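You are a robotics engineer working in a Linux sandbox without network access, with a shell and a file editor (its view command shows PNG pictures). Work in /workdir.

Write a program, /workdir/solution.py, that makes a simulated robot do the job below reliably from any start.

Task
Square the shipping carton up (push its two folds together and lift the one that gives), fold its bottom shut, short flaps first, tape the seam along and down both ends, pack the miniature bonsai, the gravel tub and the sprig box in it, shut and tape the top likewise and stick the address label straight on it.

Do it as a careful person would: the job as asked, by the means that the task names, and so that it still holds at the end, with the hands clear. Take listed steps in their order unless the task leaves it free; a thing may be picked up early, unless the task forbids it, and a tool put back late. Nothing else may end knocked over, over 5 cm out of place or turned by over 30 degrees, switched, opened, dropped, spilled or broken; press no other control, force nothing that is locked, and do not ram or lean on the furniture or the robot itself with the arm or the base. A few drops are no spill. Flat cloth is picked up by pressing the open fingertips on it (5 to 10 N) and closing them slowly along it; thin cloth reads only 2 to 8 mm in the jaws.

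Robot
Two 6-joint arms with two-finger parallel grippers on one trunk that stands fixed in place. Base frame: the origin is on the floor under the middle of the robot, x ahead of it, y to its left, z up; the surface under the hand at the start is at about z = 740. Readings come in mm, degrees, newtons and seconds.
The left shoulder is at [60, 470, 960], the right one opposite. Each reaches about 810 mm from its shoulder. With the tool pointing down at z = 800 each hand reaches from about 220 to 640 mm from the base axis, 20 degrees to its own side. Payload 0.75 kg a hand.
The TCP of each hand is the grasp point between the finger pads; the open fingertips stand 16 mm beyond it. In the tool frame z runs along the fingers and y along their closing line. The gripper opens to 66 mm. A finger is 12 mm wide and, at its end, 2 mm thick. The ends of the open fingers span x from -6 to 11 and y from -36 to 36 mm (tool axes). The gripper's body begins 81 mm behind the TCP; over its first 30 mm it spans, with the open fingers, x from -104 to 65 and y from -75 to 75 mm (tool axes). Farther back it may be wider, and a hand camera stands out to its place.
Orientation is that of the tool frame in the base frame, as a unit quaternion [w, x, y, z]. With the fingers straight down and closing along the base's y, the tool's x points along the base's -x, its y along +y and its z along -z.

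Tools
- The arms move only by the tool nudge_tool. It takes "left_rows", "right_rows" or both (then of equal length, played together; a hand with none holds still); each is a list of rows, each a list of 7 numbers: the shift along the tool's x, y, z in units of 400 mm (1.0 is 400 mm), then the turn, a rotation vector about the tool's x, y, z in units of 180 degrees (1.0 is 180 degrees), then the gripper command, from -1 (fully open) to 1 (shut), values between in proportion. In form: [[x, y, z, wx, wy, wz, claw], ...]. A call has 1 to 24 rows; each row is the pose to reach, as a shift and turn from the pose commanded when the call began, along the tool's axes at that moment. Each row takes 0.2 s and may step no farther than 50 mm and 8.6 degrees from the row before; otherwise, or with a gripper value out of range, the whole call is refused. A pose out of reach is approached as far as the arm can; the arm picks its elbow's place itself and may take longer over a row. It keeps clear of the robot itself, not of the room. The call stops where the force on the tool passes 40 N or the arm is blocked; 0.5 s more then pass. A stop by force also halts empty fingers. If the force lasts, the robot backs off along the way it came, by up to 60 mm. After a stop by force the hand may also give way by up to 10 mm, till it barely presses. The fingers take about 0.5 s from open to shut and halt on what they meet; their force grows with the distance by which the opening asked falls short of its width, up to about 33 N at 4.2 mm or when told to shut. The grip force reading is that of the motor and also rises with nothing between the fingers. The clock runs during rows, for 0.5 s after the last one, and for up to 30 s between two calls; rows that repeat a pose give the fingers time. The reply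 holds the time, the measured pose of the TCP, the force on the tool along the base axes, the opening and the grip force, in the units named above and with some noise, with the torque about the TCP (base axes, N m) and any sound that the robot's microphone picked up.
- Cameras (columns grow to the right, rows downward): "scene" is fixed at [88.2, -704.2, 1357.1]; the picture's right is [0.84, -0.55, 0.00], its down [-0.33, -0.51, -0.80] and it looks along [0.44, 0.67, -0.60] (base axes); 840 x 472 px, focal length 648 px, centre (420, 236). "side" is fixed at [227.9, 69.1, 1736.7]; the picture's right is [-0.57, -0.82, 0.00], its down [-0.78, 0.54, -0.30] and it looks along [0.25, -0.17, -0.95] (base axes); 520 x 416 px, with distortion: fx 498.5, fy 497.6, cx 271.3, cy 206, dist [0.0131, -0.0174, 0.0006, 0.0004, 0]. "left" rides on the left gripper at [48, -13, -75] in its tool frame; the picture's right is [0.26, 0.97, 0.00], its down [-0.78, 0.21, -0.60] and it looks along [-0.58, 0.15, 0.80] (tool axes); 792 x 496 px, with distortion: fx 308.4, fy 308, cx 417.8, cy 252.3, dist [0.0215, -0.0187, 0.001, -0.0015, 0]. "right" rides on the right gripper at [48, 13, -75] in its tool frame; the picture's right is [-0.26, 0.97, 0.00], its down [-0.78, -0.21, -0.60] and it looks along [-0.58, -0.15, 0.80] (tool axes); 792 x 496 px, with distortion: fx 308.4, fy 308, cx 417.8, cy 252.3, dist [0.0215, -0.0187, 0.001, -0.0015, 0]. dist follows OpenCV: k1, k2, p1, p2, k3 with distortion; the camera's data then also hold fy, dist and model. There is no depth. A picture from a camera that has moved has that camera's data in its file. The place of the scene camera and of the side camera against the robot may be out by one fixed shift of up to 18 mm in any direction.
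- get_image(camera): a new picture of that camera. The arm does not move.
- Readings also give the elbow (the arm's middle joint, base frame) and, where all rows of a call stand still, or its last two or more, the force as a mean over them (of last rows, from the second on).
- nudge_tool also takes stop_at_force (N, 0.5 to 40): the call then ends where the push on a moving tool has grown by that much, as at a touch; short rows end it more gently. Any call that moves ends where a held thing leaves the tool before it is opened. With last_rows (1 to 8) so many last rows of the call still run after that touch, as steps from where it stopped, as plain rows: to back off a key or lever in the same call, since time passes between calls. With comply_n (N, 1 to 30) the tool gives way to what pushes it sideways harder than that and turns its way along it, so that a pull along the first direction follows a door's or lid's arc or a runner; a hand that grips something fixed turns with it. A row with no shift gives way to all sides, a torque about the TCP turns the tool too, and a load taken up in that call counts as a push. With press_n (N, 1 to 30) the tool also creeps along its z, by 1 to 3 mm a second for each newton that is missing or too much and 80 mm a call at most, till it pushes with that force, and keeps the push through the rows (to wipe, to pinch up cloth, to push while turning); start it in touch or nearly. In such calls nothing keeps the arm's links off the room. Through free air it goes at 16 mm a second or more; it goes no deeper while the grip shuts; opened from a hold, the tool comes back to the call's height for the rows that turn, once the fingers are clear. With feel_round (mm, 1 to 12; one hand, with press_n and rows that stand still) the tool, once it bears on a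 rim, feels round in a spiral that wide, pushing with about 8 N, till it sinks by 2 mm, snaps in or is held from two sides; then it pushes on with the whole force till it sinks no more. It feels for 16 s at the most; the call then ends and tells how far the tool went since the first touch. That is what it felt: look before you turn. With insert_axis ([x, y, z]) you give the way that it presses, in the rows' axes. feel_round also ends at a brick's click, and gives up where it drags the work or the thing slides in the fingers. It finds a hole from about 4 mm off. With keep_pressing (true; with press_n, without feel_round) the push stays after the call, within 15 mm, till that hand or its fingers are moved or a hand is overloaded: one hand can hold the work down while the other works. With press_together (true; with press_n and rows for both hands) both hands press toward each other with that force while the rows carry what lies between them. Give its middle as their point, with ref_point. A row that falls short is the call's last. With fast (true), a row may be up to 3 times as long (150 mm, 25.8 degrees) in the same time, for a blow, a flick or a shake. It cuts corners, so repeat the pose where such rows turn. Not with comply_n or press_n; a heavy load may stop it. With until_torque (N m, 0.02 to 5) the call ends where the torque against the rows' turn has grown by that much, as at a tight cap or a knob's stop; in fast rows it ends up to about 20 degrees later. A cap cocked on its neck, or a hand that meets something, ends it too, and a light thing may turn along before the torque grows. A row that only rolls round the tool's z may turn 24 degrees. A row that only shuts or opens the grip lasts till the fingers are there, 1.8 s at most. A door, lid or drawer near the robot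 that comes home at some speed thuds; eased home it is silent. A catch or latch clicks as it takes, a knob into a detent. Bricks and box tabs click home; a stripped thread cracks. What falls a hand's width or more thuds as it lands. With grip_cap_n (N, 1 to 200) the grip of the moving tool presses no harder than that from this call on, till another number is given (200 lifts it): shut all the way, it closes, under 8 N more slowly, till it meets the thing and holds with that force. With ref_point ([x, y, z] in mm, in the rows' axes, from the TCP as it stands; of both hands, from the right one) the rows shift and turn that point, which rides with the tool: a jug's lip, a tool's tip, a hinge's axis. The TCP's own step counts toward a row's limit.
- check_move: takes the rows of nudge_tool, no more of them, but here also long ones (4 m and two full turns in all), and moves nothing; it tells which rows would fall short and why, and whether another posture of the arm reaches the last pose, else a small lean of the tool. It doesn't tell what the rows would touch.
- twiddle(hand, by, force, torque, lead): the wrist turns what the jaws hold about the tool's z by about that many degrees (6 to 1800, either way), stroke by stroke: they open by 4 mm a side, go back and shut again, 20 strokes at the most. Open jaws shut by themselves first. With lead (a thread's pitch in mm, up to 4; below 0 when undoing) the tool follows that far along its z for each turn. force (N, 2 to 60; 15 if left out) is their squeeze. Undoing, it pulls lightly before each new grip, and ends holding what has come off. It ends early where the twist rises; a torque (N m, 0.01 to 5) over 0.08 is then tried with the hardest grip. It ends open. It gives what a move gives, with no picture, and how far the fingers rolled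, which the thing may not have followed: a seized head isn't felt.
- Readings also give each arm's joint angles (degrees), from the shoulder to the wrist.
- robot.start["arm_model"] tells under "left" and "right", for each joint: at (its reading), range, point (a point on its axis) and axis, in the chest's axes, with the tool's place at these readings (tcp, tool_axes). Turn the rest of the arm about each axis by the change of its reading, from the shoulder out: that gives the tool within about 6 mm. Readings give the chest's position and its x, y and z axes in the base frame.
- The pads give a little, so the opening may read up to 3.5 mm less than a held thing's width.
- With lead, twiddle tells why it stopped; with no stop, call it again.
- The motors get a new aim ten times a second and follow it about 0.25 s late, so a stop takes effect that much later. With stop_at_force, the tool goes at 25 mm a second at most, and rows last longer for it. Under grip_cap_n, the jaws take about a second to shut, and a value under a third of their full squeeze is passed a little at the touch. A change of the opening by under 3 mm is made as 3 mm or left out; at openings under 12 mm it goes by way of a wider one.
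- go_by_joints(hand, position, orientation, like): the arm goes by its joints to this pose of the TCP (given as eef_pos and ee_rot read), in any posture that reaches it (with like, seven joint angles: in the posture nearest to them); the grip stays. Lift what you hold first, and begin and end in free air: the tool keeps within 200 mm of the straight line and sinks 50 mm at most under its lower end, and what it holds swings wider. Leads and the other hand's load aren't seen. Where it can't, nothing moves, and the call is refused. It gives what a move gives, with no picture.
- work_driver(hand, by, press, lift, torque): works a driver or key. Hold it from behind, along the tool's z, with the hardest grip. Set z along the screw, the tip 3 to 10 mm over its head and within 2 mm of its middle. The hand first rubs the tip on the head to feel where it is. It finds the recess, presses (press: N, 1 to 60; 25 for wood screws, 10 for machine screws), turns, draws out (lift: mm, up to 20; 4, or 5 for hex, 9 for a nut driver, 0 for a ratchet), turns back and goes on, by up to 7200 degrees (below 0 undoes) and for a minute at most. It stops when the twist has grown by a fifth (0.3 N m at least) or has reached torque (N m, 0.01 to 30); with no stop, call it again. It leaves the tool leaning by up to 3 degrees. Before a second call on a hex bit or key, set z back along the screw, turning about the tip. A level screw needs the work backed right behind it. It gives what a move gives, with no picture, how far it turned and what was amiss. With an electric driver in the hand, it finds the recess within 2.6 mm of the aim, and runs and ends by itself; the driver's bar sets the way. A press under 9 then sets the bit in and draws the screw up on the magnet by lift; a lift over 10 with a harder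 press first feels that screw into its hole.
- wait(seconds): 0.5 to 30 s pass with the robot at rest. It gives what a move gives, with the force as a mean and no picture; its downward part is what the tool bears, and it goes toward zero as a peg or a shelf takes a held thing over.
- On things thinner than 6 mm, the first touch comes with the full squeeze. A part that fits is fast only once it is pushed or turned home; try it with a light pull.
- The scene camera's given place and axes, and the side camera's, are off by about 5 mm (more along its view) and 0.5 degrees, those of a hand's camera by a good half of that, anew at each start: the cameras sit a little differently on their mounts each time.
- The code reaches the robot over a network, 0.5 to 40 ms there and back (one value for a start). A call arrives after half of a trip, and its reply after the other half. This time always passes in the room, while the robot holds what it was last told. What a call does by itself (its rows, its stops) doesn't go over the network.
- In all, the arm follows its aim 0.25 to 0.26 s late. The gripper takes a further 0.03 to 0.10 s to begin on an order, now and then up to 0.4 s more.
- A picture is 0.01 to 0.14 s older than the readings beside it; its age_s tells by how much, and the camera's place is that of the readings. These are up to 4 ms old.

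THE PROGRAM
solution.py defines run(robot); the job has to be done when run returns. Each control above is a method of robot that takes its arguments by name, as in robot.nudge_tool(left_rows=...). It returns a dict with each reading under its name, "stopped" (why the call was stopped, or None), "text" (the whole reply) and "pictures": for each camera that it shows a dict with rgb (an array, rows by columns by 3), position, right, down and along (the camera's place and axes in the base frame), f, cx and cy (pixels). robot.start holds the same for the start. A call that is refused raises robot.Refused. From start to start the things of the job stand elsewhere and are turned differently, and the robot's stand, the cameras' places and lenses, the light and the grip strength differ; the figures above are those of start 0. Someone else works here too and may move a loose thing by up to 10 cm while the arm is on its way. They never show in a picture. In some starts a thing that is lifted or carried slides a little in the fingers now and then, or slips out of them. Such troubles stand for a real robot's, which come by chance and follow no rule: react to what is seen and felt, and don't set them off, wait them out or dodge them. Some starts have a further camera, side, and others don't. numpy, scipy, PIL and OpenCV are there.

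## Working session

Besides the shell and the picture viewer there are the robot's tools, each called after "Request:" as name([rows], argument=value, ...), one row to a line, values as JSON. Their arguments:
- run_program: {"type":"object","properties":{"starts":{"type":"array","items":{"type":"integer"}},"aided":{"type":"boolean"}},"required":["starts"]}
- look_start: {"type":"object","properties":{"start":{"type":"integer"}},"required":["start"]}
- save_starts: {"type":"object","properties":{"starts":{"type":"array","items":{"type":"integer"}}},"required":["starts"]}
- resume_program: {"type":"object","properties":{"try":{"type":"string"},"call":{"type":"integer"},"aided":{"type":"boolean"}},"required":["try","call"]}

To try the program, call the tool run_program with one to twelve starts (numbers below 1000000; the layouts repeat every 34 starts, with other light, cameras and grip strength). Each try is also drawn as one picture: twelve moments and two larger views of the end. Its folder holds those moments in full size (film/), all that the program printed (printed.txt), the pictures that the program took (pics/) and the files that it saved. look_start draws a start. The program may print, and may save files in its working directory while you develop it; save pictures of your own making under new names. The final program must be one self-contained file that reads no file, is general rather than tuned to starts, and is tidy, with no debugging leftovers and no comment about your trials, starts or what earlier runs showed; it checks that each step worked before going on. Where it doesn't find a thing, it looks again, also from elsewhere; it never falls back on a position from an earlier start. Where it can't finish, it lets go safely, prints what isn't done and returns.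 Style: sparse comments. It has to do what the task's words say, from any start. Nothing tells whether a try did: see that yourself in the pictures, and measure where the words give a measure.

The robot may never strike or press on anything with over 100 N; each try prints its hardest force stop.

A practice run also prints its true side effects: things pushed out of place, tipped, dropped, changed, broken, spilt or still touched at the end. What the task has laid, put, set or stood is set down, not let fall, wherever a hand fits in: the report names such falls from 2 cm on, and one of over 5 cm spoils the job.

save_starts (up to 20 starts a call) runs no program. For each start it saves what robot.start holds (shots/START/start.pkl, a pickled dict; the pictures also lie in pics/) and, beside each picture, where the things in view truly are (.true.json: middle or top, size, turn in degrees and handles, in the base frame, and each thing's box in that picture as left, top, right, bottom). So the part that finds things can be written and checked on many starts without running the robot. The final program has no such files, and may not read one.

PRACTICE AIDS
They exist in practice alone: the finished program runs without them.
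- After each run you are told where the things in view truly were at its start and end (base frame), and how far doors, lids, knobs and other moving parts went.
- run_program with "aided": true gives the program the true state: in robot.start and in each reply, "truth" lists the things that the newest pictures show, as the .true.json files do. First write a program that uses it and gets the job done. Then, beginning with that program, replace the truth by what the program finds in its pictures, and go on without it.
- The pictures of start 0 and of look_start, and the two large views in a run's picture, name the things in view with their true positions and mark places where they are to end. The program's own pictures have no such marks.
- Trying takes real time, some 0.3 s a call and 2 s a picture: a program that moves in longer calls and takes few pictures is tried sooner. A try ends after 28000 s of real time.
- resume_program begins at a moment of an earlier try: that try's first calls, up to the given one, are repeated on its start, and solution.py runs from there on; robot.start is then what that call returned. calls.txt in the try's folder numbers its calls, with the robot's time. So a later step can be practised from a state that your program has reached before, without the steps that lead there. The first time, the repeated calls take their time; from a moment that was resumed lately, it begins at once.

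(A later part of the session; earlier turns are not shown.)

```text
truly, parts that move: shipping carton left wall turns from 90 (shut) to 0 (open) degrees: 2 at the start, 2 to 132.3 on the way, 89.4 at the end; shipping carton left bottom flap turns from 90 (shut) to 0 (open) degrees: 0 at the start, 0 to 141.2 on the way, 89.7 at the end; shipping carton front bottom flap turns from 90 (shut) to 0 (open) degrees: 0 at the start, -3.6 to 90.3 on the way, 90 at the end; shipping carton left top flap turns from 90 (shut) to 0 (open) degrees: 0 at the start, 0 to 141.2 on the way, 90 at the end; shipping carton front top flap turns from 90 (shut) to 0 (open) degrees: 0 at the start, -45.7 to 90.3 on the way, 90.2 at the end; shipping carton back wall turns from 90 (shut) to 0 (open) degrees: 178 at the start, 47.7 to 178 on the way, 90.6 at the end; shipping carton back bottom flap turns from 90 (shut) to 0 (open) degrees: 0 at the start, -6.2 to 90.3 on the way, 90 at the end; shipping carton back top flap turns from 90 (shut) to 0 (open) degrees: 0 at the start, -45 to 90.3 on the way, 90.3 at the end

start 226: the program ran to its end; ended at 1221 s after 1049 calls; force stops 0; side effects: none; picture: runs/132_start226/film.png
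truly, at the start (base frame, mm): shipping carton middle [357.0, -119.0, 742.0], turned -101.0 degrees; miniature bonsai middle [310.0, 230.0, 783.0], turned -176.0 degrees; shipping carton inside top [308.0, -109.0, 818.0], turned -101.0 degrees; gravel tub middle [318.0, 88.0, 771.0], turned -7.0 degrees; sprig box middle [412.0, 191.0, 757.0], turned -7.0 degrees; address label middle [557.0, 115.0, 815.0], turned -105.0 degrees; shipping carton left bottom flap middle [275.0, -67.0, 748.0], turned to 0.0 degrees (shut 90.0, open 0.0); shipping carton front bottom flap middle [265.0, -101.0, 742.0], turned to 0.0 degrees (shut 90.0, open 0.0); shipping carton left wall middle [363.0, -84.0, 748.0], turned to 2.0 degrees (shut 90.0, open 0.0); shipping carton back bottom flap middle [236.0, -248.0, 751.0], turned to 0.0 degrees (shut 90.0, open 0.0); shipping carton back wall middle [328.0, -266.0, 751.0], turned to 178.0 degrees (shut 90.0, open 0.0); shipping carton left top flap middle [452.0, -102.0, 748.0], turned to 0.0 degrees (shut 90.0, open 0.0); shipping carton right bottom flap middle [233.0, -283.0, 744.0], turned to -0.0 degrees (shut 90.0, open 0.0); shipping carton front top flap middle [449.0, -137.0, 742.0], turned to 0.0 degrees (shut 90.0, open 0.0); shipping carton right wall middle [321.0, -301.0, 744.0], turned to 2.0 degrees (shut 90.0, open 0.0); shipping carton back top flap middle [420.0, -284.0, 751.0], turned to 0.0 degrees (shut 90.0, open 0.0)
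truly, at the end (base frame, mm): miniature bonsai middle [386.0, -174.0, 788.0], turned -71.0 degrees; gravel tub middle [430.0, -224.0, 778.0], turned 81.0 degrees; sprig box middle [330.0, -123.0, 765.0], turned -50.0 degrees; address label middle [359.0, -179.0, 855.0], turned -136.0 degrees; shipping carton right top flap middle [423.0, -221.0, 849.0], turned to 90.0 degrees (shut 90.0, open 0.0); shipping carton back top flap middle [345.0, -193.0, 853.0], turned to 90.3 degrees (shut 90.0, open 0.0); shipping carton back wall middle [317.0, -219.0, 797.0], turned to 90.4 degrees (shut 90.0, open 0.0); shipping carton right wall middle [449.0, -249.0, 797.0], turned to 89.6 degrees (shut 90.0, open 0.0); red tape gun middle [403.0, -580.0, 769.0], turned 19.0 degrees; shipping carton front top flap middle [401.0, -140.0, 853.0], turned to 90.2 degrees (shut 90.0, open 0.0); shipping carton left top flap middle [324.0, -112.0, 849.0], turned to 90.0 degrees (shut 90.0, open 0.0); shipping carton back bottom flap middle [345.0, -193.0, 742.0], turned to 90.0 degrees (shut 90.0, open 0.0); shipping carton front bottom flap middle [401.0, -140.0, 742.0], turned to 90.0 degrees (shut 90.0, open 0.0); shipping carton left wall middle [297.0, -84.0, 797.0], turned to 89.6 degrees (shut 90.0, open 0.0); shipping carton left bottom flap middle [324.0, -112.0, 745.0], turned to 89.7 degrees (shut 90.0, open 0.0)
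truly, parts that move: shipping carton left bottom flap turns from 90 (shut) to 0 (open) degrees: 0 at the start, 0 to 141.1 on the way, 89.7 at the end; shipping carton front bottom flap turns from 90 (shut) to 0 (open) degrees: 0 at the start, -3.9 to 90.3 on the way, 90 at the end; shipping carton left wall turns from 90 (shut) to 0 (open) degrees: 2 at the start, 2 to 135 on the way, 89.6 at the end; shipping carton back bottom flap turns from 90 (shut) to 0 (open) degrees: 0 at the start, -5.2 to 90.3 on the way, 90 at the end; shipping carton back wall turns from 90 (shut) to 0 (open) degrees: 178 at the start, 45 to 178 on the way, 90.4 at the end; shipping carton left top flap turns from 90 (shut) to 0 (open) degrees: 0 at the start, 0 to 141.1 on the way, 90 at the end; shipping carton right bottom flap turns from 90 (shut) to 0 (open) degrees: -0 at the start, -1.6 to 141.2 on the way, 89.7 at the end; shipping carton front top flap turns from 90 (shut) to 0 (open) degrees: 0 at the start, -45.6 to 90.3 on the way, 90.2 at the end

start 227: the program ran to its end; ended at 1277 s after 1083 calls; force stops 0; side effects: none; picture: runs/132_start227/film.png
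truly, at the start (base frame, mm): shipping carton middle [471.0, -131.0, 742.0], turned -77.0 degrees; miniature bonsai middle [326.0, 75.0, 783.0], turned -23.0 degrees; shipping carton inside top [423.0, -143.0, 818.0], turned -77.0 degrees; gravel tub middle [458.0, 290.0, 771.0], turned 137.0 degrees; sprig box middle [354.0, 255.0, 757.0], turned -112.0 degrees; address label middle [598.0, 165.0, 815.0], turned -89.0 degrees; shipping carton left bottom flap middle [376.0, -117.0, 748.0], turned to 0.0 degrees (shut 90.0, open 0.0); shipping carton front bottom flap middle [380.0, -152.0, 742.0], turned to 0.0 degrees (shut 90.0, open 0.0); shipping carton left wall middle [463.0, -97.0, 748.0], turned to 2.0 degrees (shut 90.0, open 0.0); shipping carton back bottom flap middle [413.0, -298.0, 751.0], turned to 0.0 degrees (shut 90.0, open 0.0); label feeder middle [624.0, 165.0, 777.0], turned -89.0 degrees; shipping carton left top flap middle [551.0, -77.0, 748.0], turned to 0.0 degrees (shut 90.0, open 0.0); shipping carton back wall middle [505.0, -278.0, 751.0], turned to 178.0 degrees (shut 90.0, open 0.0); shipping carton front top flap middle [563.0, -110.0, 742.0], turned to 0.0 degrees (shut 90.0, open 0.0); shipping carton back top flap middle [596.0, -257.0, 751.0], turned to 0.0 degrees (shut 90.0, open 0.0)
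truly, at the end (base frame, mm): miniature bonsai middle [392.0, -179.0, 788.0], turned 160.0 degrees; shipping carton inside top [382.0, -169.0, 748.0], turned -48.0 degrees; gravel tub middle [436.0, -229.0, 778.0], turned -71.0 degrees; sprig box middle [338.0, -124.0, 765.0], turned 130.0 degrees; address label middle [367.0, -183.0, 855.0], turned -138.0 degrees; shipping carton right top flap middle [431.0, -225.0, 849.0], turned to 90.0 degrees (shut 90.0, open 0.0); shipping carton back top flap middle [354.0, -196.0, 853.0], turned to 90.3 degrees (shut 90.0, open 0.0); shipping carton back wall middle [326.0, -222.0, 797.0], turned to 90.5 degrees (shut 90.0, open 0.0); shipping carton right wall middle [457.0, -253.0, 797.0], turned to 89.5 degrees (shut 90.0, open 0.0); red tape gun middle [496.0, -496.0, 769.0], turned -4.0 degrees; shipping carton front top flap middle [410.0, -144.0, 853.0], turned to 90.2 degrees (shut 90.0, open 0.0); shipping carton left top flap middle [333.0, -115.0, 849.0], turned to 90.0 degrees (shut 90.0, open 0.0); shipping carton back bottom flap middle [354.0, -196.0, 742.0], turned to 90.0 degrees (shut 90.0, open 0.0); shipping carton front bottom flap middle [410.0, -144.0, 742.0], turned to 90.0 degrees (shut 90.0, open 0.0); shipping carton left wall middle [307.0, -87.0, 797.0], turned to 89.5 degrees (shut 90.0, open 0.0); shipping carton left bottom flap middle [333.0, -115.0, 745.0], turned to 89.7 degrees (shut 90.0, open 0.0)
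truly, parts that move: shipping carton left bottom flap turns from 90 (shut) to 0 (open) degrees: 0 at the start, 0 to 141.1 on the way, 89.7 at the end; shipping carton front bottom flap turns from 90 (shut) to 0 (open) degrees: 0 at the start, -4.5 to 90.3 on the way, 90 at the end; shipping carton left wall turns from 90 (shut) to 0 (open) degrees: 2 at the start, 2 to 135 on the way, 89.5 at the end; shipping carton back bottom flap turns from 90 (shut) to 0 (open) degrees: 0 at the start, -4.1 to 90.3 on the way, 90 at the end; shipping carton left top flap turns from 90 (shut) to 0 (open) degrees: 0 at the start, -0.5 to 141.4 on the way, 90 at the end; shipping carton back wall turns from 90 (shut) to 0 (open) degrees: 178 at the start, 45 to 178 on the way, 90.5 at the end; shipping carton front top flap turns from 90 (shut) to 0 (open) degrees: 0 at the start, -45.6 to 90.3 on the way, 90.2 at the end; shipping carton back top flap turns from 90 (shut) to 0 (open) degrees: 0 at the start, -44.2 to 90.3 on the way, 90.3 at the end

start 228: the program ran to its end; ended at 1789 s after 1541 calls; force stops 0; side effects: none; picture: runs/132_start228/film.png
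truly, at the start (base frame, mm): shipping carton middle [405.0, -145.0, 742.0], turned -79.0 degrees; miniature bonsai middle [574.0, 261.0, 783.0], turned -52.0 degrees; shipping carton inside top [356.0, -154.0, 818.0], turned -79.0 degrees; gravel tub middle [466.0, 97.0, 771.0], turned -175.0 degrees; sprig box middle [371.0, 109.0, 757.0], turned 163.0 degrees; address label middle [585.0, 113.0, 815.0], turned -114.0 degrees; shipping carton left bottom flap middle [310.0, -127.0, 748.0], turned to 0.0 degrees (shut 90.0, open 0.0); shipping carton front bottom flap middle [313.0, -162.0, 742.0], turned to 0.0 degrees (shut 90.0, open 0.0); shipping carton left wall middle [399.0, -110.0, 748.0], turned to 2.0 degrees (shut 90.0, open 0.0); shipping carton back bottom flap middle [340.0, -309.0, 751.0], turned to 0.0 degrees (shut 90.0, open 0.0); shipping carton left top flap middle [487.0, -94.0, 748.0], turned to 0.0 degrees (shut 90.0, open 0.0); shipping carton back wall middle [433.0, -292.0, 751.0], turned to 178.0 degrees (shut 90.0, open 0.0); shipping carton front top flap middle [497.0, -128.0, 742.0], turned to 0.0 degrees (shut 90.0, open 0.0); shipping carton back top flap middle [525.0, -275.0, 751.0], turned to 0.0 degrees (shut 90.0, open 0.0)
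truly, at the end (base frame, mm): shipping carton middle [432.0, -123.0, 797.0], turned -48.0 degrees; miniature bonsai middle [387.0, -186.0, 788.0], turned 112.0 degrees; shipping carton inside top [374.0, -174.0, 748.0], turned -48.0 degrees; gravel tub middle [430.0, -228.0, 778.0], turned -12.0 degrees; sprig box middle [335.0, -132.0, 765.0], turned 129.0 degrees; address label middle [362.0, -189.0, 855.0], turned -139.0 degrees; shipping carton right top flap middle [424.0, -230.0, 849.0], turned to 90.0 degrees (shut 90.0, open 0.0); shipping carton back top flap middle [346.0, -201.0, 853.0], turned to 90.3 degrees (shut 90.0, open 0.0); shipping carton back wall middle [318.0, -226.0, 797.0], turned to 90.5 degrees (shut 90.0, open 0.0); shipping carton right wall middle [449.0, -258.0, 797.0], turned to 89.5 degrees (shut 90.0, open 0.0); shipping carton front top flap middle [403.0, -148.0, 853.0], turned to 90.2 degrees (shut 90.0, open 0.0); red tape gun middle [514.0, -491.0, 769.0], turned -3.0 degrees; shipping carton left top flap middle [326.0, -119.0, 849.0], turned to 90.0 degrees (shut 90.0, open 0.0); shipping carton back bottom flap middle [346.0, -201.0, 742.0], turned to 90.0 degrees (shut 90.0, open 0.0); shipping carton front bottom flap middle [403.0, -148.0, 742.0], turned to 90.0 degrees (shut 90.0, open 0.0); shipping carton left wall middle [300.0, -91.0, 797.0], turned to 89.5 degrees (shut 90.0, open 0.0)
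truly, parts that move: shipping carton left bottom flap turns from 90 (shut) to 0 (open) degrees: 0 at the start, 0 to 141.7 on the way, 89.7 at the end; shipping carton front bottom flap turns from 90 (shut) to 0 (open) degrees: 0 at the start, -3.9 to 90.3 on the way, 90 at the end; shipping carton left wall turns from 90 (shut) to 0 (open) degrees: 2 at the start, 2 to 134.2 on the way, 89.5 at the end; shipping carton back bottom flap turns from 90 (shut) to 0 (open) degrees: 0 at the start, -4.8 to 90.3 on the way, 90 at the end; shipping carton left top flap turns from 90 (shut) to 0 (open) degrees: 0 at the start, 0 to 141.5 on the way, 90 at the end; shipping carton back wall turns from 90 (shut) to 0 (open) degrees: 178 at the start, 45.8 to 178 on the way, 90.5 at the end; shipping carton front top flap turns from 90 (shut) to 0 (open) degrees: 0 at the start, -45.7 to 90.3 on the way, 90.2 at the end; shipping carton back top flap turns from 90 (shut) to 0 (open) degrees: 0 at the start, -45.2 to 90.3 on the way, 90.3 at the end

start 229: the program ran to its end; ended at 1621 s after 1266 calls; force stops 0; side effects: none; picture: runs/132_start229/film.png
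truly, at the start (base frame, mm): shipping carton middle [444.0, -36.0, 742.0], turned -66.0 degrees; miniature bonsai middle [597.0, 117.0, 783.0], turned -108.0 degrees; shipping carton inside top [399.0, -56.0, 818.0], turned -66.0 degrees; gravel tub middle [386.0, 292.0, 771.0], turned 151.0 degrees; sprig box middle [349.0, 172.0, 757.0], turned -178.0 degrees; address label middle [587.0, 261.0, 815.0], turned -111.0 degrees; shipping carton left bottom flap middle [348.0, -40.0, 748.0], turned to 0.0 degrees (shut 90.0, open 0.0); shipping carton front bottom flap middle [358.0, -74.0, 742.0], turned to 0.0 degrees (shut 90.0, open 0.0); shipping carton left wall middle [430.0, -4.0, 748.0], turned to 2.0 degrees (shut 90.0, open 0.0); shipping carton back bottom flap middle [419.0, -211.0, 751.0], turned to 0.0 degrees (shut 90.0, open 0.0); shipping carton back wall middle [505.0, -173.0, 751.0], turned to 178.0 degrees (shut 90.0, open 0.0); shipping carton left top flap middle [512.0, 33.0, 748.0], turned to 0.0 degrees (shut 90.0, open 0.0); shipping carton right bottom flap middle [437.0, -241.0, 744.0], turned to -0.0 degrees (shut 90.0, open 0.0); shipping carton front top flap middle [530.0, 3.0, 742.0], turned to 0.0 degrees (shut 90.0, open 0.0); shipping carton right wall middle [520.0, -205.0, 744.0], turned to 2.0 degrees (shut 90.0, open 0.0); label feeder middle [611.0, 252.0, 777.0], turned -111.0 degrees
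truly, at the end (base frame, mm): shipping carton middle [430.0, -121.0, 797.0], turned -47.0 degrees; miniature bonsai middle [381.0, -182.0, 786.0], turned -5.0 degrees; shipping carton inside top [374.0, -173.0, 748.0], turned -47.0 degrees; gravel tub middle [427.0, -230.0, 778.0], turned -54.0 degrees; sprig box middle [330.0, -130.0, 765.0], turned 131.0 degrees; address label middle [357.0, -187.0, 855.0], turned -137.0 degrees; shipping carton right top flap middle [424.0, -227.0, 849.0], turned to 90.0 degrees (shut 90.0, open 0.0); shipping carton back top flap middle [345.0, -199.0, 853.0], turned to 90.3 degrees (shut 90.0, open 0.0); shipping carton back wall middle [317.0, -225.0, 797.0], turned to 90.3 degrees (shut 90.0, open 0.0); red tape gun middle [456.0, -448.0, 769.0], turned 10.0 degrees; shipping carton right wall middle [450.0, -255.0, 797.0], turned to 89.7 degrees (shut 90.0, open 0.0); shipping carton front top flap middle [402.0, -147.0, 853.0], turned to 90.2 degrees (shut 90.0, open 0.0); shipping carton left top flap middle [324.0, -119.0, 849.0], turned to 90.0 degrees (shut 90.0, open 0.0); shipping carton back bottom flap middle [345.0, -199.0, 742.0], turned to 90.0 degrees (shut 90.0, open 0.0); shipping carton left wall middle [298.0, -91.0, 797.0], turned to 89.7 degrees (shut 90.0, open 0.0); shipping carton front bottom flap middle [402.0, -147.0, 742.0], turned to 90.0 degrees (shut 90.0, open 0.0)
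truly, parts that move: shipping carton left bottom flap turns from 90 (shut) to 0 (open) degrees: 0 at the start, -0.3 to 141.4 on the way, 89.7 at the end; shipping carton front bottom flap turns from 90 (shut) to 0 (open) degrees: 0 at the start, -4.3 to 90.3 on the way, 90 at the end; shipping carton left wall turns from 90 (shut) to 0 (open) degrees: 2 at the start, 2 to 134.6 on the way, 89.7 at the end; shipping carton back bottom flap turns from 90 (shut) to 0 (open) degrees: 0 at the start, -3.9 to 90.3 on the way, 90 at the end; shipping carton back wall turns from 90 (shut) to 0 (open) degrees: 178 at the start, 45.4 to 178 on the way, 90.3 at the end; shipping carton left top flap turns from 90 (shut) to 0 (open) degrees: 0 at the start, 0 to 141 on the way, 90 at the end; shipping carton right bottom flap turns from 90 (shut) to 0 (open) degrees: -0 at the start, -1.2 to 141.3 on the way, 89.7 at the end; shipping carton front top flap turns from 90 (shut) to 0 (open) degrees: 0 at the start, -44.9 to 90.3 on the way, 90.2 at the end

start 230: the program ran to its end; ended at 1343 s after 1156 calls; force stops 0; side effects: none; picture: runs/132_start230/film.png
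truly, at the start (base frame, mm): miniature bonsai middle [299.0, -10.0, 783.0], turned 30.0 degrees; shipping carton inside top [486.0, -216.0, 818.0], turned -94.0 degrees; gravel tub middle [360.0, 81.0, 771.0], turned 124.0 degrees; sprig box middle [495.0, -29.0, 757.0], turned -11.0 degrees; address label middle [547.0, 102.0, 815.0], turned -93.0 degrees; shipping carton back bottom flap middle [433.0, -363.0, 751.0], turned to 0.0 degrees (shut 90.0, open 0.0); shipping carton front bottom flap middle [442.0, -213.0, 742.0], turned to 0.0 degrees (shut 90.0, open 0.0); shipping carton left bottom flap middle [448.0, -179.0, 748.0], turned to 0.0 degrees (shut 90.0, open 0.0); shipping carton right bottom flap middle [434.0, -398.0, 744.0], turned to -0.0 degrees (shut 90.0, open 0.0); label feeder middle [573.0, 101.0, 777.0], turned -93.0 degrees; shipping carton back wall middle [526.0, -369.0, 751.0], turned to 178.0 degrees (shut 90.0, open 0.0); shipping carton left wall middle [538.0, -184.0, 748.0], turned to 2.0 degrees (shut 90.0, open 0.0); shipping carton right wall middle [524.0, -404.0, 744.0], turned to 2.0 degrees (shut 90.0, open 0.0); shipping carton back top flap middle [620.0, -375.0, 751.0], turned to 0.0 degrees (shut 90.0, open 0.0); shipping carton left top flap middle [628.0, -190.0, 748.0], turned to 0.0 degrees (shut 90.0, open 0.0); shipping carton front top flap middle [630.0, -226.0, 742.0], turned to 0.0 degrees (shut 90.0, open 0.0)
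truly, at the end (base frame, mm): miniature bonsai middle [399.0, -183.0, 788.0], turned 92.0 degrees; shipping carton inside top [385.0, -172.0, 748.0], turned -49.0 degrees; gravel tub middle [438.0, -233.0, 778.0], turned -85.0 degrees; sprig box middle [346.0, -130.0, 765.0], turned -52.0 degrees; address label middle [370.0, -185.0, 855.0], turned -139.0 degrees; shipping carton right top flap middle [434.0, -228.0, 849.0], turned to 89.9 degrees (shut 90.0, open 0.0); shipping carton back top flap middle [357.0, -198.0, 853.0], turned to 90.2 degrees (shut 90.0, open 0.0); shipping carton back wall middle [328.0, -223.0, 797.0], turned to 90.5 degrees (shut 90.0, open 0.0); shipping carton right wall middle [459.0, -257.0, 797.0], turned to 89.5 degrees (shut 90.0, open 0.0); shipping carton front top flap middle [414.0, -146.0, 853.0], turned to 90.2 degrees (shut 90.0, open 0.0); shipping carton left top flap middle [337.0, -116.0, 849.0], turned to 89.9 degrees (shut 90.0, open 0.0); shipping carton back bottom flap middle [357.0, -198.0, 742.0], turned to 90.0 degrees (shut 90.0, open 0.0); red tape gun middle [534.0, -583.0, 769.0], turned 12.0 degrees; shipping carton front bottom flap middle [414.0, -146.0, 742.0], turned to 90.0 degrees (shut 90.0, open 0.0); shipping carton left wall middle [312.0, -88.0, 797.0], turned to 89.5 degrees (shut 90.0, open 0.0); shipping carton left bottom flap middle [337.0, -116.0, 745.0], turned to 89.7 degrees (shut 90.0, open 0.0)
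truly, parts that move: shipping carton back bottom flap turns from 90 (shut) to 0 (open) degrees: 0 at the start, -5.6 to 90.3 on the way, 90 at the end; shipping carton front bottom flap turns from 90 (shut) to 0 (open) degrees: 0 at the start, -2.4 to 90 on the way, 90 at the end; shipping carton left bottom flap turns from 90 (shut) to 0 (open) degrees: 0 at the start, -0.1 to 141.5 on the way, 89.7 at the end; shipping carton right bottom flap turns from 90 (shut) to 0 (open) degrees: -0 at the start, -0 to 141.4 on the way, 89.7 at the end; shipping carton back wall turns from 90 (shut) to 0 (open) degrees: 178 at the start, 47.4 to 178 on the way, 90.5 at the end; shipping carton left wall turns from 90 (shut) to 0 (open) degrees: 2 at the start, 2 to 132.6 on the way, 89.5 at the end; shipping carton right wall turns from 90 (shut) to 0 (open) degrees: 2 at the start, 2 to 132.6 on the way, 89.5 at the end; shipping carton back top flap turns from 90 (shut) to 0 (open) degrees: 0 at the start, -44.6 to 90.3 on the way, 90.2 at the end

start 231: the program ran to its end; ended at 1808 s after 1408 calls; force stops 0; side effects: none; picture: runs/132_start231/film.png
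truly, at the start (base frame, mm): shipping carton middle [405.0, -197.0, 742.0], turned -90.0 degrees; miniature bonsai middle [561.0, -34.0, 783.0], turned 139.0 degrees; shipping carton inside top [356.0, -197.0, 818.0], turned -90.0 degrees; gravel tub middle [317.0, 118.0, 771.0], turned -7.0 degrees; sprig box middle [378.0, -8.0, 757.0], turned 18.0 degrees; address label middle [496.0, 87.0, 815.0], turned -81.0 degrees; shipping carton back wall middle [406.0, -347.0, 751.0], turned to 178.0 degrees (shut 90.0, open 0.0); shipping carton back top flap middle [499.0, -346.0, 751.0], turned to 0.0 degrees (shut 90.0, open 0.0); shipping carton back bottom flap middle [312.0, -347.0, 751.0], turned to 0.0 degrees (shut 90.0, open 0.0); shipping carton left wall middle [405.0, -162.0, 748.0], turned to 2.0 degrees (shut 90.0, open 0.0); label feeder middle [522.0, 91.0, 777.0], turned -81.0 degrees; shipping carton front top flap middle [499.0, -197.0, 742.0], turned to 0.0 degrees (shut 90.0, open 0.0); shipping carton front bottom flap middle [311.0, -197.0, 742.0], turned to 0.0 degrees (shut 90.0, open 0.0); shipping carton left top flap middle [495.0, -161.0, 748.0], turned to 0.0 degrees (shut 90.0, open 0.0); shipping carton left bottom flap middle [315.0, -162.0, 748.0], turned to 0.0 degrees (shut 90.0, open 0.0); leaflet middle [727.0, -212.0, 873.0], turned -92.0 degrees
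truly, at the end (base frame, mm): shipping carton middle [430.0, -124.0, 797.0], turned -48.0 degrees; miniature bonsai middle [383.0, -182.0, 788.0], turned -23.0 degrees; shipping carton inside top [374.0, -176.0, 748.0], turned -48.0 degrees; gravel tub middle [428.0, -232.0, 778.0], turned -180.0 degrees; sprig box middle [330.0, -130.0, 765.0], turned -49.0 degrees; address label middle [362.0, -193.0, 855.0], turned -138.0 degrees; shipping carton right top flap middle [423.0, -231.0, 849.0], turned to 90.0 degrees (shut 90.0, open 0.0); shipping carton back top flap middle [346.0, -203.0, 853.0], turned to 90.3 degrees (shut 90.0, open 0.0); shipping carton back wall middle [318.0, -229.0, 797.0], turned to 90.5 degrees (shut 90.0, open 0.0); shipping carton right wall middle [449.0, -259.0, 797.0], turned to 89.5 degrees (shut 90.0, open 0.0); shipping carton front top flap middle [402.0, -150.0, 853.0], turned to 90.2 degrees (shut 90.0, open 0.0); shipping carton left top flap middle [324.0, -122.0, 849.0], turned to 90.0 degrees (shut 90.0, open 0.0); red tape gun middle [478.0, -622.0, 769.0], turned 33.0 degrees; shipping carton back bottom flap middle [346.0, -203.0, 742.0], turned to 90.0 degrees (shut 90.0, open 0.0); shipping carton left wall middle [298.0, -94.0, 797.0], turned to 89.5 degrees (shut 90.0, open 0.0); shipping carton front bottom flap middle [402.0, -150.0, 742.0], turned to 90.0 degrees (shut 90.0, open 0.0)
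truly, parts that move: shipping carton back wall turns from 90 (shut) to 0 (open) degrees: 178 at the start, 46.4 to 178 on the way, 90.5 at the end; shipping carton back top flap turns from 90 (shut) to 0 (open) degrees: 0 at the start, -45.2 to 90.3 on the way, 90.3 at the end; shipping carton back bottom flap turns from 90 (shut) to 0 (open) degrees: 0 at the start, -4.5 to 90.3 on the way, 90 at the end; shipping carton left wall turns from 90 (shut) to 0 (open) degrees: 2 at the start, 2 to 133.6 on the way, 89.5 at the end; shipping carton front top flap turns from 90 (shut) to 0 (open) degrees: 0 at the start, -44.9 to 90.3 on the way, 90.2 at the end; shipping carton front bottom flap turns from 90 (shut) to 0 (open) degrees: 0 at the start, -3.5 to 90.3 on the way, 90 at the end; shipping carton left top flap turns from 90 (shut) to 0 (open) degrees: 0 at the start, 0 to 141.3 on the way, 90 at the end; shipping carton left bottom flap turns from 90 (shut) to 0 (open) degrees: 0 at the start, 0 to 141.1 on the way, 89.7 at the end

start 232: the program ran to its end; ended at 541 s after 344 calls; force stops 0; side effects: post carton right bottom is still touched; picture: runs/132_start232/film.png
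truly, at the start (base frame, mm): shipping carton middle [397.0, -230.0, 742.0], turned -93.0 degrees; miniature bonsai middle [422.0, -22.0, 783.0], turned 123.0 degrees; shipping carton inside top [347.0, -227.0, 818.0], turned -93.0 degrees; gravel tub middle [349.0, 168.0, 771.0], turned 180.0 degrees; sprig box middle [312.0, 10.0, 757.0], turned -19.0 degrees; address label middle [589.0, 32.0, 815.0], turned -102.0 degrees; shipping carton back top flap middle [483.0, -384.0, 751.0], turned to 0.0 degrees (shut 90.0, open 0.0); shipping carton back wall middle [389.0, -380.0, 751.0], turned to 178.0 degrees (shut 90.0, open 0.0); shipping carton front top flap middle [491.0, -235.0, 742.0], turned to 0.0 degrees (shut 90.0, open 0.0); shipping carton left top flap middle [488.0, -199.0, 748.0], turned to 0.0 degrees (shut 90.0, open 0.0); shipping carton left wall middle [399.0, -195.0, 748.0], turned to 2.0 degrees (shut 90.0, open 0.0); shipping carton back bottom flap middle [296.0, -375.0, 751.0], turned to 0.0 degrees (shut 90.0, open 0.0); shipping carton right bottom flap middle [298.0, -410.0, 744.0], turned to -0.0 degrees (shut 90.0, open 0.0); shipping carton front bottom flap middle [303.0, -225.0, 742.0], turned to 0.0 degrees (shut 90.0, open 0.0); shipping carton left bottom flap middle [309.0, -190.0, 748.0], turned to 0.0 degrees (shut 90.0, open 0.0); label feeder middle [614.0, 27.0, 777.0], turned -102.0 degrees
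truly, at the end (base frame, mm): shipping carton middle [393.0, 38.0, 742.0], turned -147.0 degrees; miniature bonsai middle [554.0, 286.0, 783.0], turned 163.0 degrees; shipping carton inside top [366.0, 79.0, 819.0], turned -147.0 degrees; gravel tub middle [439.0, 291.0, 771.0], turned -159.0 degrees; sprig box middle [308.0, 289.0, 757.0], turned 7.0 degrees; address label middle [589.0, 32.0, 815.0], turned -102.0 degrees; shipping carton left bottom flap middle [401.0, 149.0, 806.0], turned to -0.9 degrees (shut 90.0, open 0.0); shipping carton back top flap middle [367.0, -91.0, 864.0], turned to 0.2 degrees (shut 90.0, open 0.0); shipping carton right top flap middle [309.0, -123.0, 802.0], turned to -0.0 degrees (shut 90.0, open 0.0); shipping carton back bottom flap middle [266.0, 66.0, 874.0], turned to -13.3 degrees (shut 90.0, open 0.0); shipping carton front bottom flap middle [342.0, 117.0, 744.0], turned to 0.8 degrees (shut 90.0, open 0.0); red tape gun middle [527.0, -646.0, 769.0], turned -11.0 degrees; shipping carton left wall middle [449.0, 73.0, 805.0], turned to 52.4 degrees (shut 90.0, open 0.0); shipping carton back wall middle [316.0, -12.0, 865.0], turned to 127.6 degrees (shut 90.0, open 0.0); shipping carton right wall middle [261.0, -47.0, 803.0], turned to 52.4 degrees (shut 90.0, open 0.0)
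truly, parts that move: shipping carton back top flap turns from 90 (shut) to 0 (open) degrees: 0 at the start, 0 to 0.2 on the way, 0.2 at the end; shipping carton back wall turns from 90 (shut) to 0 (open) degrees: 178 at the start, 80.2 to 178 on the way, 127.6 at the end; shipping carton front top flap turns from 90 (shut) to 0 (open) degrees: 0 at the start, 0 to 2.7 on the way, 0.8 at the end; shipping carton left top flap turns from 90 (shut) to 0 (open) degrees: 0 at the start, 0 to 2.2 on the way, 0.9 at the end; shipping carton left wall turns from 90 (shut) to 0 (open) degrees: 2 at the start, 2 to 99.8 on the way, 52.4 at the end; shipping carton back bottom flap turns from 90 (shut) to 0 (open) degrees: 0 at the start, -34.6 to 0.5 on the way, -13.3 at the end; shipping carton right bottom flap turns from 90 (shut) to 0 (open) degrees: -0 at the start, -0.1 to 2.5 on the way, 2 at the end; shipping carton front bottom flap turns from 90 (shut) to 0 (open) degrees: 0 at the start, -1.6 to 1 on the way, 0.8 at the end

start 233: the program did not end by itself; ended at 88 s after 57 calls; force stops 0; side effects: none; picture: runs/132_start233/film.png
truly, at the start (base frame, mm): shipping carton middle [416.0, -97.0, 742.0], turned -96.0 degrees; miniature bonsai middle [385.0, 78.0, 783.0], turned -136.0 degrees; shipping carton inside top [367.0, -93.0, 818.0], turned -96.0 degrees; gravel tub middle [288.0, 58.0, 771.0], turned 5.0 degrees; sprig box middle [320.0, 242.0, 757.0], turned 75.0 degrees; address label middle [555.0, 220.0, 815.0], turned -90.0 degrees; shipping carton left bottom flap middle [330.0, -54.0, 748.0], turned to 0.0 degrees (shut 90.0, open 0.0); shipping carton front bottom flap middle [323.0, -88.0, 742.0], turned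 to 0.0 degrees (shut 90.0, open 0.0); shipping carton left wall middle [419.0, -62.0, 748.0], turned to 2.0 degrees (shut 90.0, open 0.0); shipping carton back bottom flap middle [308.0, -237.0, 751.0], turned to 0.0 degrees (shut 90.0, open 0.0); shipping carton back wall middle [401.0, -247.0, 751.0], turned to 178.0 degrees (shut 90.0, open 0.0); shipping carton right bottom flap middle [308.0, -273.0, 744.0], turned to -0.0 degrees (shut 90.0, open 0.0); shipping carton right wall middle [398.0, -282.0, 744.0], turned to 2.0 degrees (shut 90.0, open 0.0); shipping carton left top flap middle [509.0, -71.0, 748.0], turned to 0.0 degrees (shut 90.0, open 0.0); shipping carton front top flap middle [509.0, -107.0, 742.0], turned to 0.0 degrees (shut 90.0, open 0.0); shipping carton back top flap middle [495.0, -256.0, 751.0], turned to 0.0 degrees (shut 90.0, open 0.0)
truly, at the end (base frame, mm): shipping carton middle [416.0, -97.0, 742.0], turned -96.0 degrees; miniature bonsai middle [385.0, 78.0, 783.0], turned -136.0 degrees; shipping carton inside top [367.0, -93.0, 818.0], turned -96.0 degrees; gravel tub middle [288.0, 58.0, 771.0], turned 5.0 degrees; sprig box middle [320.0, 242.0, 757.0], turned 75.0 degrees; address label middle [555.0, 220.0, 815.0], turned -90.0 degrees; red tape gun middle [464.0, -456.0, 769.0], turned 10.0 degrees; shipping carton right wall middle [398.0, -282.0, 744.0], turned to 2.0 degrees (shut 90.0, open 0.0); shipping carton right bottom flap middle [308.0, -273.0, 744.0], turned to -0.0 degrees (shut 90.0, open 0.0); shipping carton right top flap middle [487.0, -290.0, 744.0], turned to -0.0 degrees (shut 90.0, open 0.0); shipping carton back wall middle [401.0, -247.0, 751.0], turned to 178.0 degrees (shut 90.0, open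 0.0); shipping carton back bottom flap middle [308.0, -237.0, 751.0], turned to 0.0 degrees (shut 90.0, open 0.0); shipping carton back top flap middle [495.0, -256.0, 751.0], turned to 0.0 degrees (shut 90.0, open 0.0); label feeder middle [581.0, 220.0, 777.0], turned -90.0 degrees
truly, parts that move: shipping carton left bottom flap turns from 90 (shut) to 0 (open) degrees: 0 at the start, 0 to 0 on the way, 0 at the end; shipping carton front bottom flap turns from 90 (shut) to 0 (open) degrees: 0 at the start, 0 to 0 on the way, 0 at the end; shipping carton left wall turns from 90 (shut) to 0 (open) degrees: 2 at the start, 2 to 2 on the way, 2 at the end; shipping carton back bottom flap turns from 90 (shut) to 0 (open) degrees: 0 at the start, 0 to 0 on the way, 0 at the end; shipping carton back wall turns from 90 (shut) to 0 (open) degrees: 178 at the start, 178 to 178 on the way, 178 at the end; shipping carton right bottom flap turns from 90 (shut) to 0 (open) degrees: -0 at the start, -0 to -0 on the way, -0 at the end; shipping carton right wall turns from 90 (shut) to 0 (open) degrees: 2 at the start, 2 to 2 on the way, 2 at the end; shipping carton left top flap turns from 90 (shut) to 0 (open) degrees: 0 at the start, 0 to 0 on the way, 0 at the end

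start 234: the program ran to its end; ended at 1401 s after 1133 calls; force stops 0; side effects: none; picture: runs/132_start234/film.png
truly, at the start (base frame, mm): shipping carton middle [472.0, -110.0, 742.0], turned -62.0 degrees; miniature bonsai middle [386.0, 195.0, 783.0], turned -148.0 degrees; shipping carton inside top [428.0, -133.0, 818.0], turned -62.0 degrees; gravel tub middle [453.0, 99.0, 771.0], turned -15.0 degrees; sprig box middle [310.0, -11.0, 757.0], turned -109.0 degrees; address label middle [574.0, 124.0, 815.0], turned -118.0 degrees; shipping carton front bottom flap middle [389.0, -154.0, 742.0], turned to 0.0 degrees (shut 90.0, open 0.0); shipping carton left bottom flap middle [376.0, -121.0, 748.0], turned to 0.0 degrees (shut 90.0, open 0.0); shipping carton back bottom flap middle [460.0, -286.0, 751.0], turned to 0.0 degrees (shut 90.0, open 0.0); shipping carton right bottom flap middle [480.0, -315.0, 744.0], turned to -0.0 degrees (shut 90.0, open 0.0); shipping carton left wall middle [455.0, -79.0, 748.0], turned to 2.0 degrees (shut 90.0, open 0.0); shipping carton back wall middle [543.0, -241.0, 751.0], turned to 178.0 degrees (shut 90.0, open 0.0); label feeder middle [597.0, 112.0, 777.0], turned -118.0 degrees; shipping carton right wall middle [560.0, -273.0, 744.0], turned to 2.0 degrees (shut 90.0, open 0.0); shipping carton left top flap middle [534.0, -36.0, 748.0], turned to 0.0 degrees (shut 90.0, open 0.0); shipping carton front top flap middle [554.0, -65.0, 742.0], turned to 0.0 degrees (shut 90.0, open 0.0)
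truly, at the end (base frame, mm): miniature bonsai middle [386.0, -180.0, 788.0], turned 20.0 degrees; gravel tub middle [429.0, -232.0, 778.0], turned 80.0 degrees; sprig box middle [335.0, -125.0, 765.0], turned 127.0 degrees; address label middle [362.0, -184.0, 855.0], turned -140.0 degrees; shipping carton right top flap middle [425.0, -229.0, 849.0], turned to 90.0 degrees (shut 90.0, open 0.0); shipping carton back top flap middle [348.0, -198.0, 853.0], turned to 90.3 degrees (shut 90.0, open 0.0); shipping carton back wall middle [319.0, -222.0, 797.0], turned to 90.6 degrees (shut 90.0, open 0.0); shipping carton right wall middle [449.0, -258.0, 797.0], turned to 89.4 degrees (shut 90.0, open 0.0); shipping carton front top flap middle [407.0, -147.0, 853.0], turned to 90.2 degrees (shut 90.0, open 0.0); shipping carton left top flap middle [330.0, -116.0, 849.0], turned to 90.0 degrees (shut 90.0, open 0.0); red tape gun middle [521.0, -566.0, 769.0], turned 32.0 degrees; shipping carton back bottom flap middle [348.0, -198.0, 742.0], turned to 90.0 degrees (shut 90.0, open 0.0); shipping carton front bottom flap middle [407.0, -147.0, 742.0], turned to 90.0 degrees (shut 90.0, open 0.0); shipping carton left wall middle [305.0, -87.0, 797.0], turned to 89.4 degrees (shut 90.0, open 0.0); shipping carton left bottom flap middle [330.0, -116.0, 745.0], turned to 89.7 degrees (shut 90.0, open 0.0)
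truly, parts that move: shipping carton front bottom flap turns from 90 (shut) to 0 (open) degrees: 0 at the start, -5.1 to 90.3 on the way, 90 at the end; shipping carton left bottom flap turns from 90 (shut) to 0 (open) degrees: 0 at the start, -0.6 to 141.5 on the way, 89.7 at the end; shipping carton back bottom flap turns from 90 (shut) to 0 (open) degrees: 0 at the start, -6.5 to 90.3 on the way, 90 at the end; shipping carton right bottom flap turns from 90 (shut) to 0 (open) degrees: -0 at the start, -4.6 to 141.6 on the way, 89.7 at the end; shipping carton left wall turns from 90 (shut) to 0 (open) degrees: 2 at the start, 2 to 134.7 on the way, 89.4 at the end; shipping carton back wall turns from 90 (shut) to 0 (open) degrees: 178 at the start, 45.3 to 178 on the way, 90.6 at the end; shipping carton right wall turns from 90 (shut) to 0 (open) degrees: 2 at the start, 2 to 134.7 on the way, 89.4 at the end; shipping carton left top flap turns from 90 (shut) to 0 (open) degrees: 0 at the start, 0 to 141.3 on the way, 90 at the end
```

```bash
cd /workdir; ls -la runs/132_start233; cat runs/132_start233/printed.txt | tail; cat runs/132_start233/out.txt 2>/dev/null | cut -c1-200; tail -4 runs/132_start233/calls.txt | cut -c1-200
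```

```text
total 1436
drwxr-xr-x   4 agent agent    4096 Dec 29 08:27 .
drwxr-xr-x 284 agent agent   12288 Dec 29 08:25 ..
-rw-r--r--   1 agent agent    1157 Jan  1  1970 calls.txt
drwxr-xr-x   2 agent agent    4096 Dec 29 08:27 film
-rw-r--r--   1 agent agent 1314697 Jan  1  1970 film.png
-rw-r--r--   1 agent agent       0 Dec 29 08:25 out.txt
drwxr-xr-x   2 agent agent    4096 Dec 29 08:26 pics
-rw-r--r--   1 agent agent       0 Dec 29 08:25 printed.txt
-rw-r--r--   1 agent agent  123367 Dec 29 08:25 solution.py
54 86.2 s nudge_tool
55 86.3 s get_image
56 87.7 s nudge_tool
57 87.7 s get_image
```

```bash
cd /workdir; sed -n '/== 2/,$p' runs/132_start232/out.txt | tail -n +8 | grep -v 'station\| [0-9]* l:' | cut -c1-175 | tail -36
```

```text
155 slide -2 2.7,2.9,0.4
157 slide 0 0.8,3.6,0
159 slide 1.5 1.2,9,0.4
160 under r:-1.9,-1.9,0.8
162 lifted l:3.5,-2,6.6 r:1.1,-5.9,-2.7 |T 483,-151 y-96 t1 kb-1 fb-1 lw20 rb2
171 track 3 <488,-145,-95.9 s6.1L 0,0,0,0> 96 0.5 |T 484,-145 y-96 t0 kb-1 lw6 rb1
177 track 3 <486,-145,-96.2 s6.4L 0,0,0,0> 94 0.6 |T 484,-145 y-96 t0 kb-1 lw6 rb1
180 floor 0.8 -6.8,6.7,8.8
201 track 3 <490,-148,-96.3 s49.2L 0,0,0,0> 85 0.8 |T 487,-149 y-97 t0 kb-1 fb1 lw49 rb1
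== 3 stand it up #201
209 track 3 <490,-147,-96.2 s48.9L 0,0,0,0> 91 0.8 |T 487,-149 y-97 t0 kb-1 fb1 lw49 rb1
214 pinch 2.5
221 track 3 <282,44,-36.7 s51.1 0,0,0,0> 14.1 3.3 |T 391,38 y-147 t1 kb-13 ft1 lt1 lw52
223 track 4 <299,27,-38.9 s65.4 0,0,0,0> 9.1 1.7 |T 391,38 y-147 t1 kb-13 lt1 lw52 rb2
225 track 5 <308,50,-52.6 s49.5 0,0,0,0> 5.6 2.1 |T 391,38 y-147 t1 kb-13 lt1 lw52 rb2
227 track 6 <310,-1,-39.9 s60.2 0,0,0,0> 5.5 2.2 |T 391,38 y-147 t1 kb-13 ft1 lt1 lw52 rb2
229 track 7 <322,-13,-42.3 s59.9 0,0,0,0> 8.5 1.1 |T 391,38 y-147 t1 kb-13 lt1 lw52 rb2
Trouble in the step "stand it up": the carton does not look as it should
stand_up:1147 track:659
252 review <309,136,-59.1 s4.4L 0,0,0,0> 46 |T 392,38 y-147 t1 kb-13 lw52
Trouble in the step "stand it up": the carton is not in a state that is known
recover:1529 review:669
273 review <297,57,-56.3 s52.3L 0,0,0,0> 33 |T 393,38 y-147 t1 kb-13 lw52
Trouble in the step "stand it up": the carton is not in a state that is known
recover:1529 review:669
294 review <310,137,-58.9 s3.3L 0,0,0,0> 44 |T 393,38 y-147 t1 kb-13 lw52
Trouble in the step "stand it up": the carton is not in a state that is known
recover:1529 review:669
315 review <310,135,-58.9 s4.3L 0,0,0,0> 45 |T 393,38 y-147 t1 kb-13 lw52
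Trouble in the step "stand it up": the carton is not in a state that is known
recover:1529 review:669
336 review <310,137,-58.9 s3.4L 0,0,0,0> 46 |T 393,38 y-147 t0 kb-13 lw52
Trouble in the step "stand it up": the carton is not in a state that is known
recover:1529 review:669
Not done: stand it up, square it, fold the bottom flaps, tape the bottom, put the tape gun back, turn the carton over, spread the top flaps, pack the sprig box, pack the grave
end 344 540.7
```

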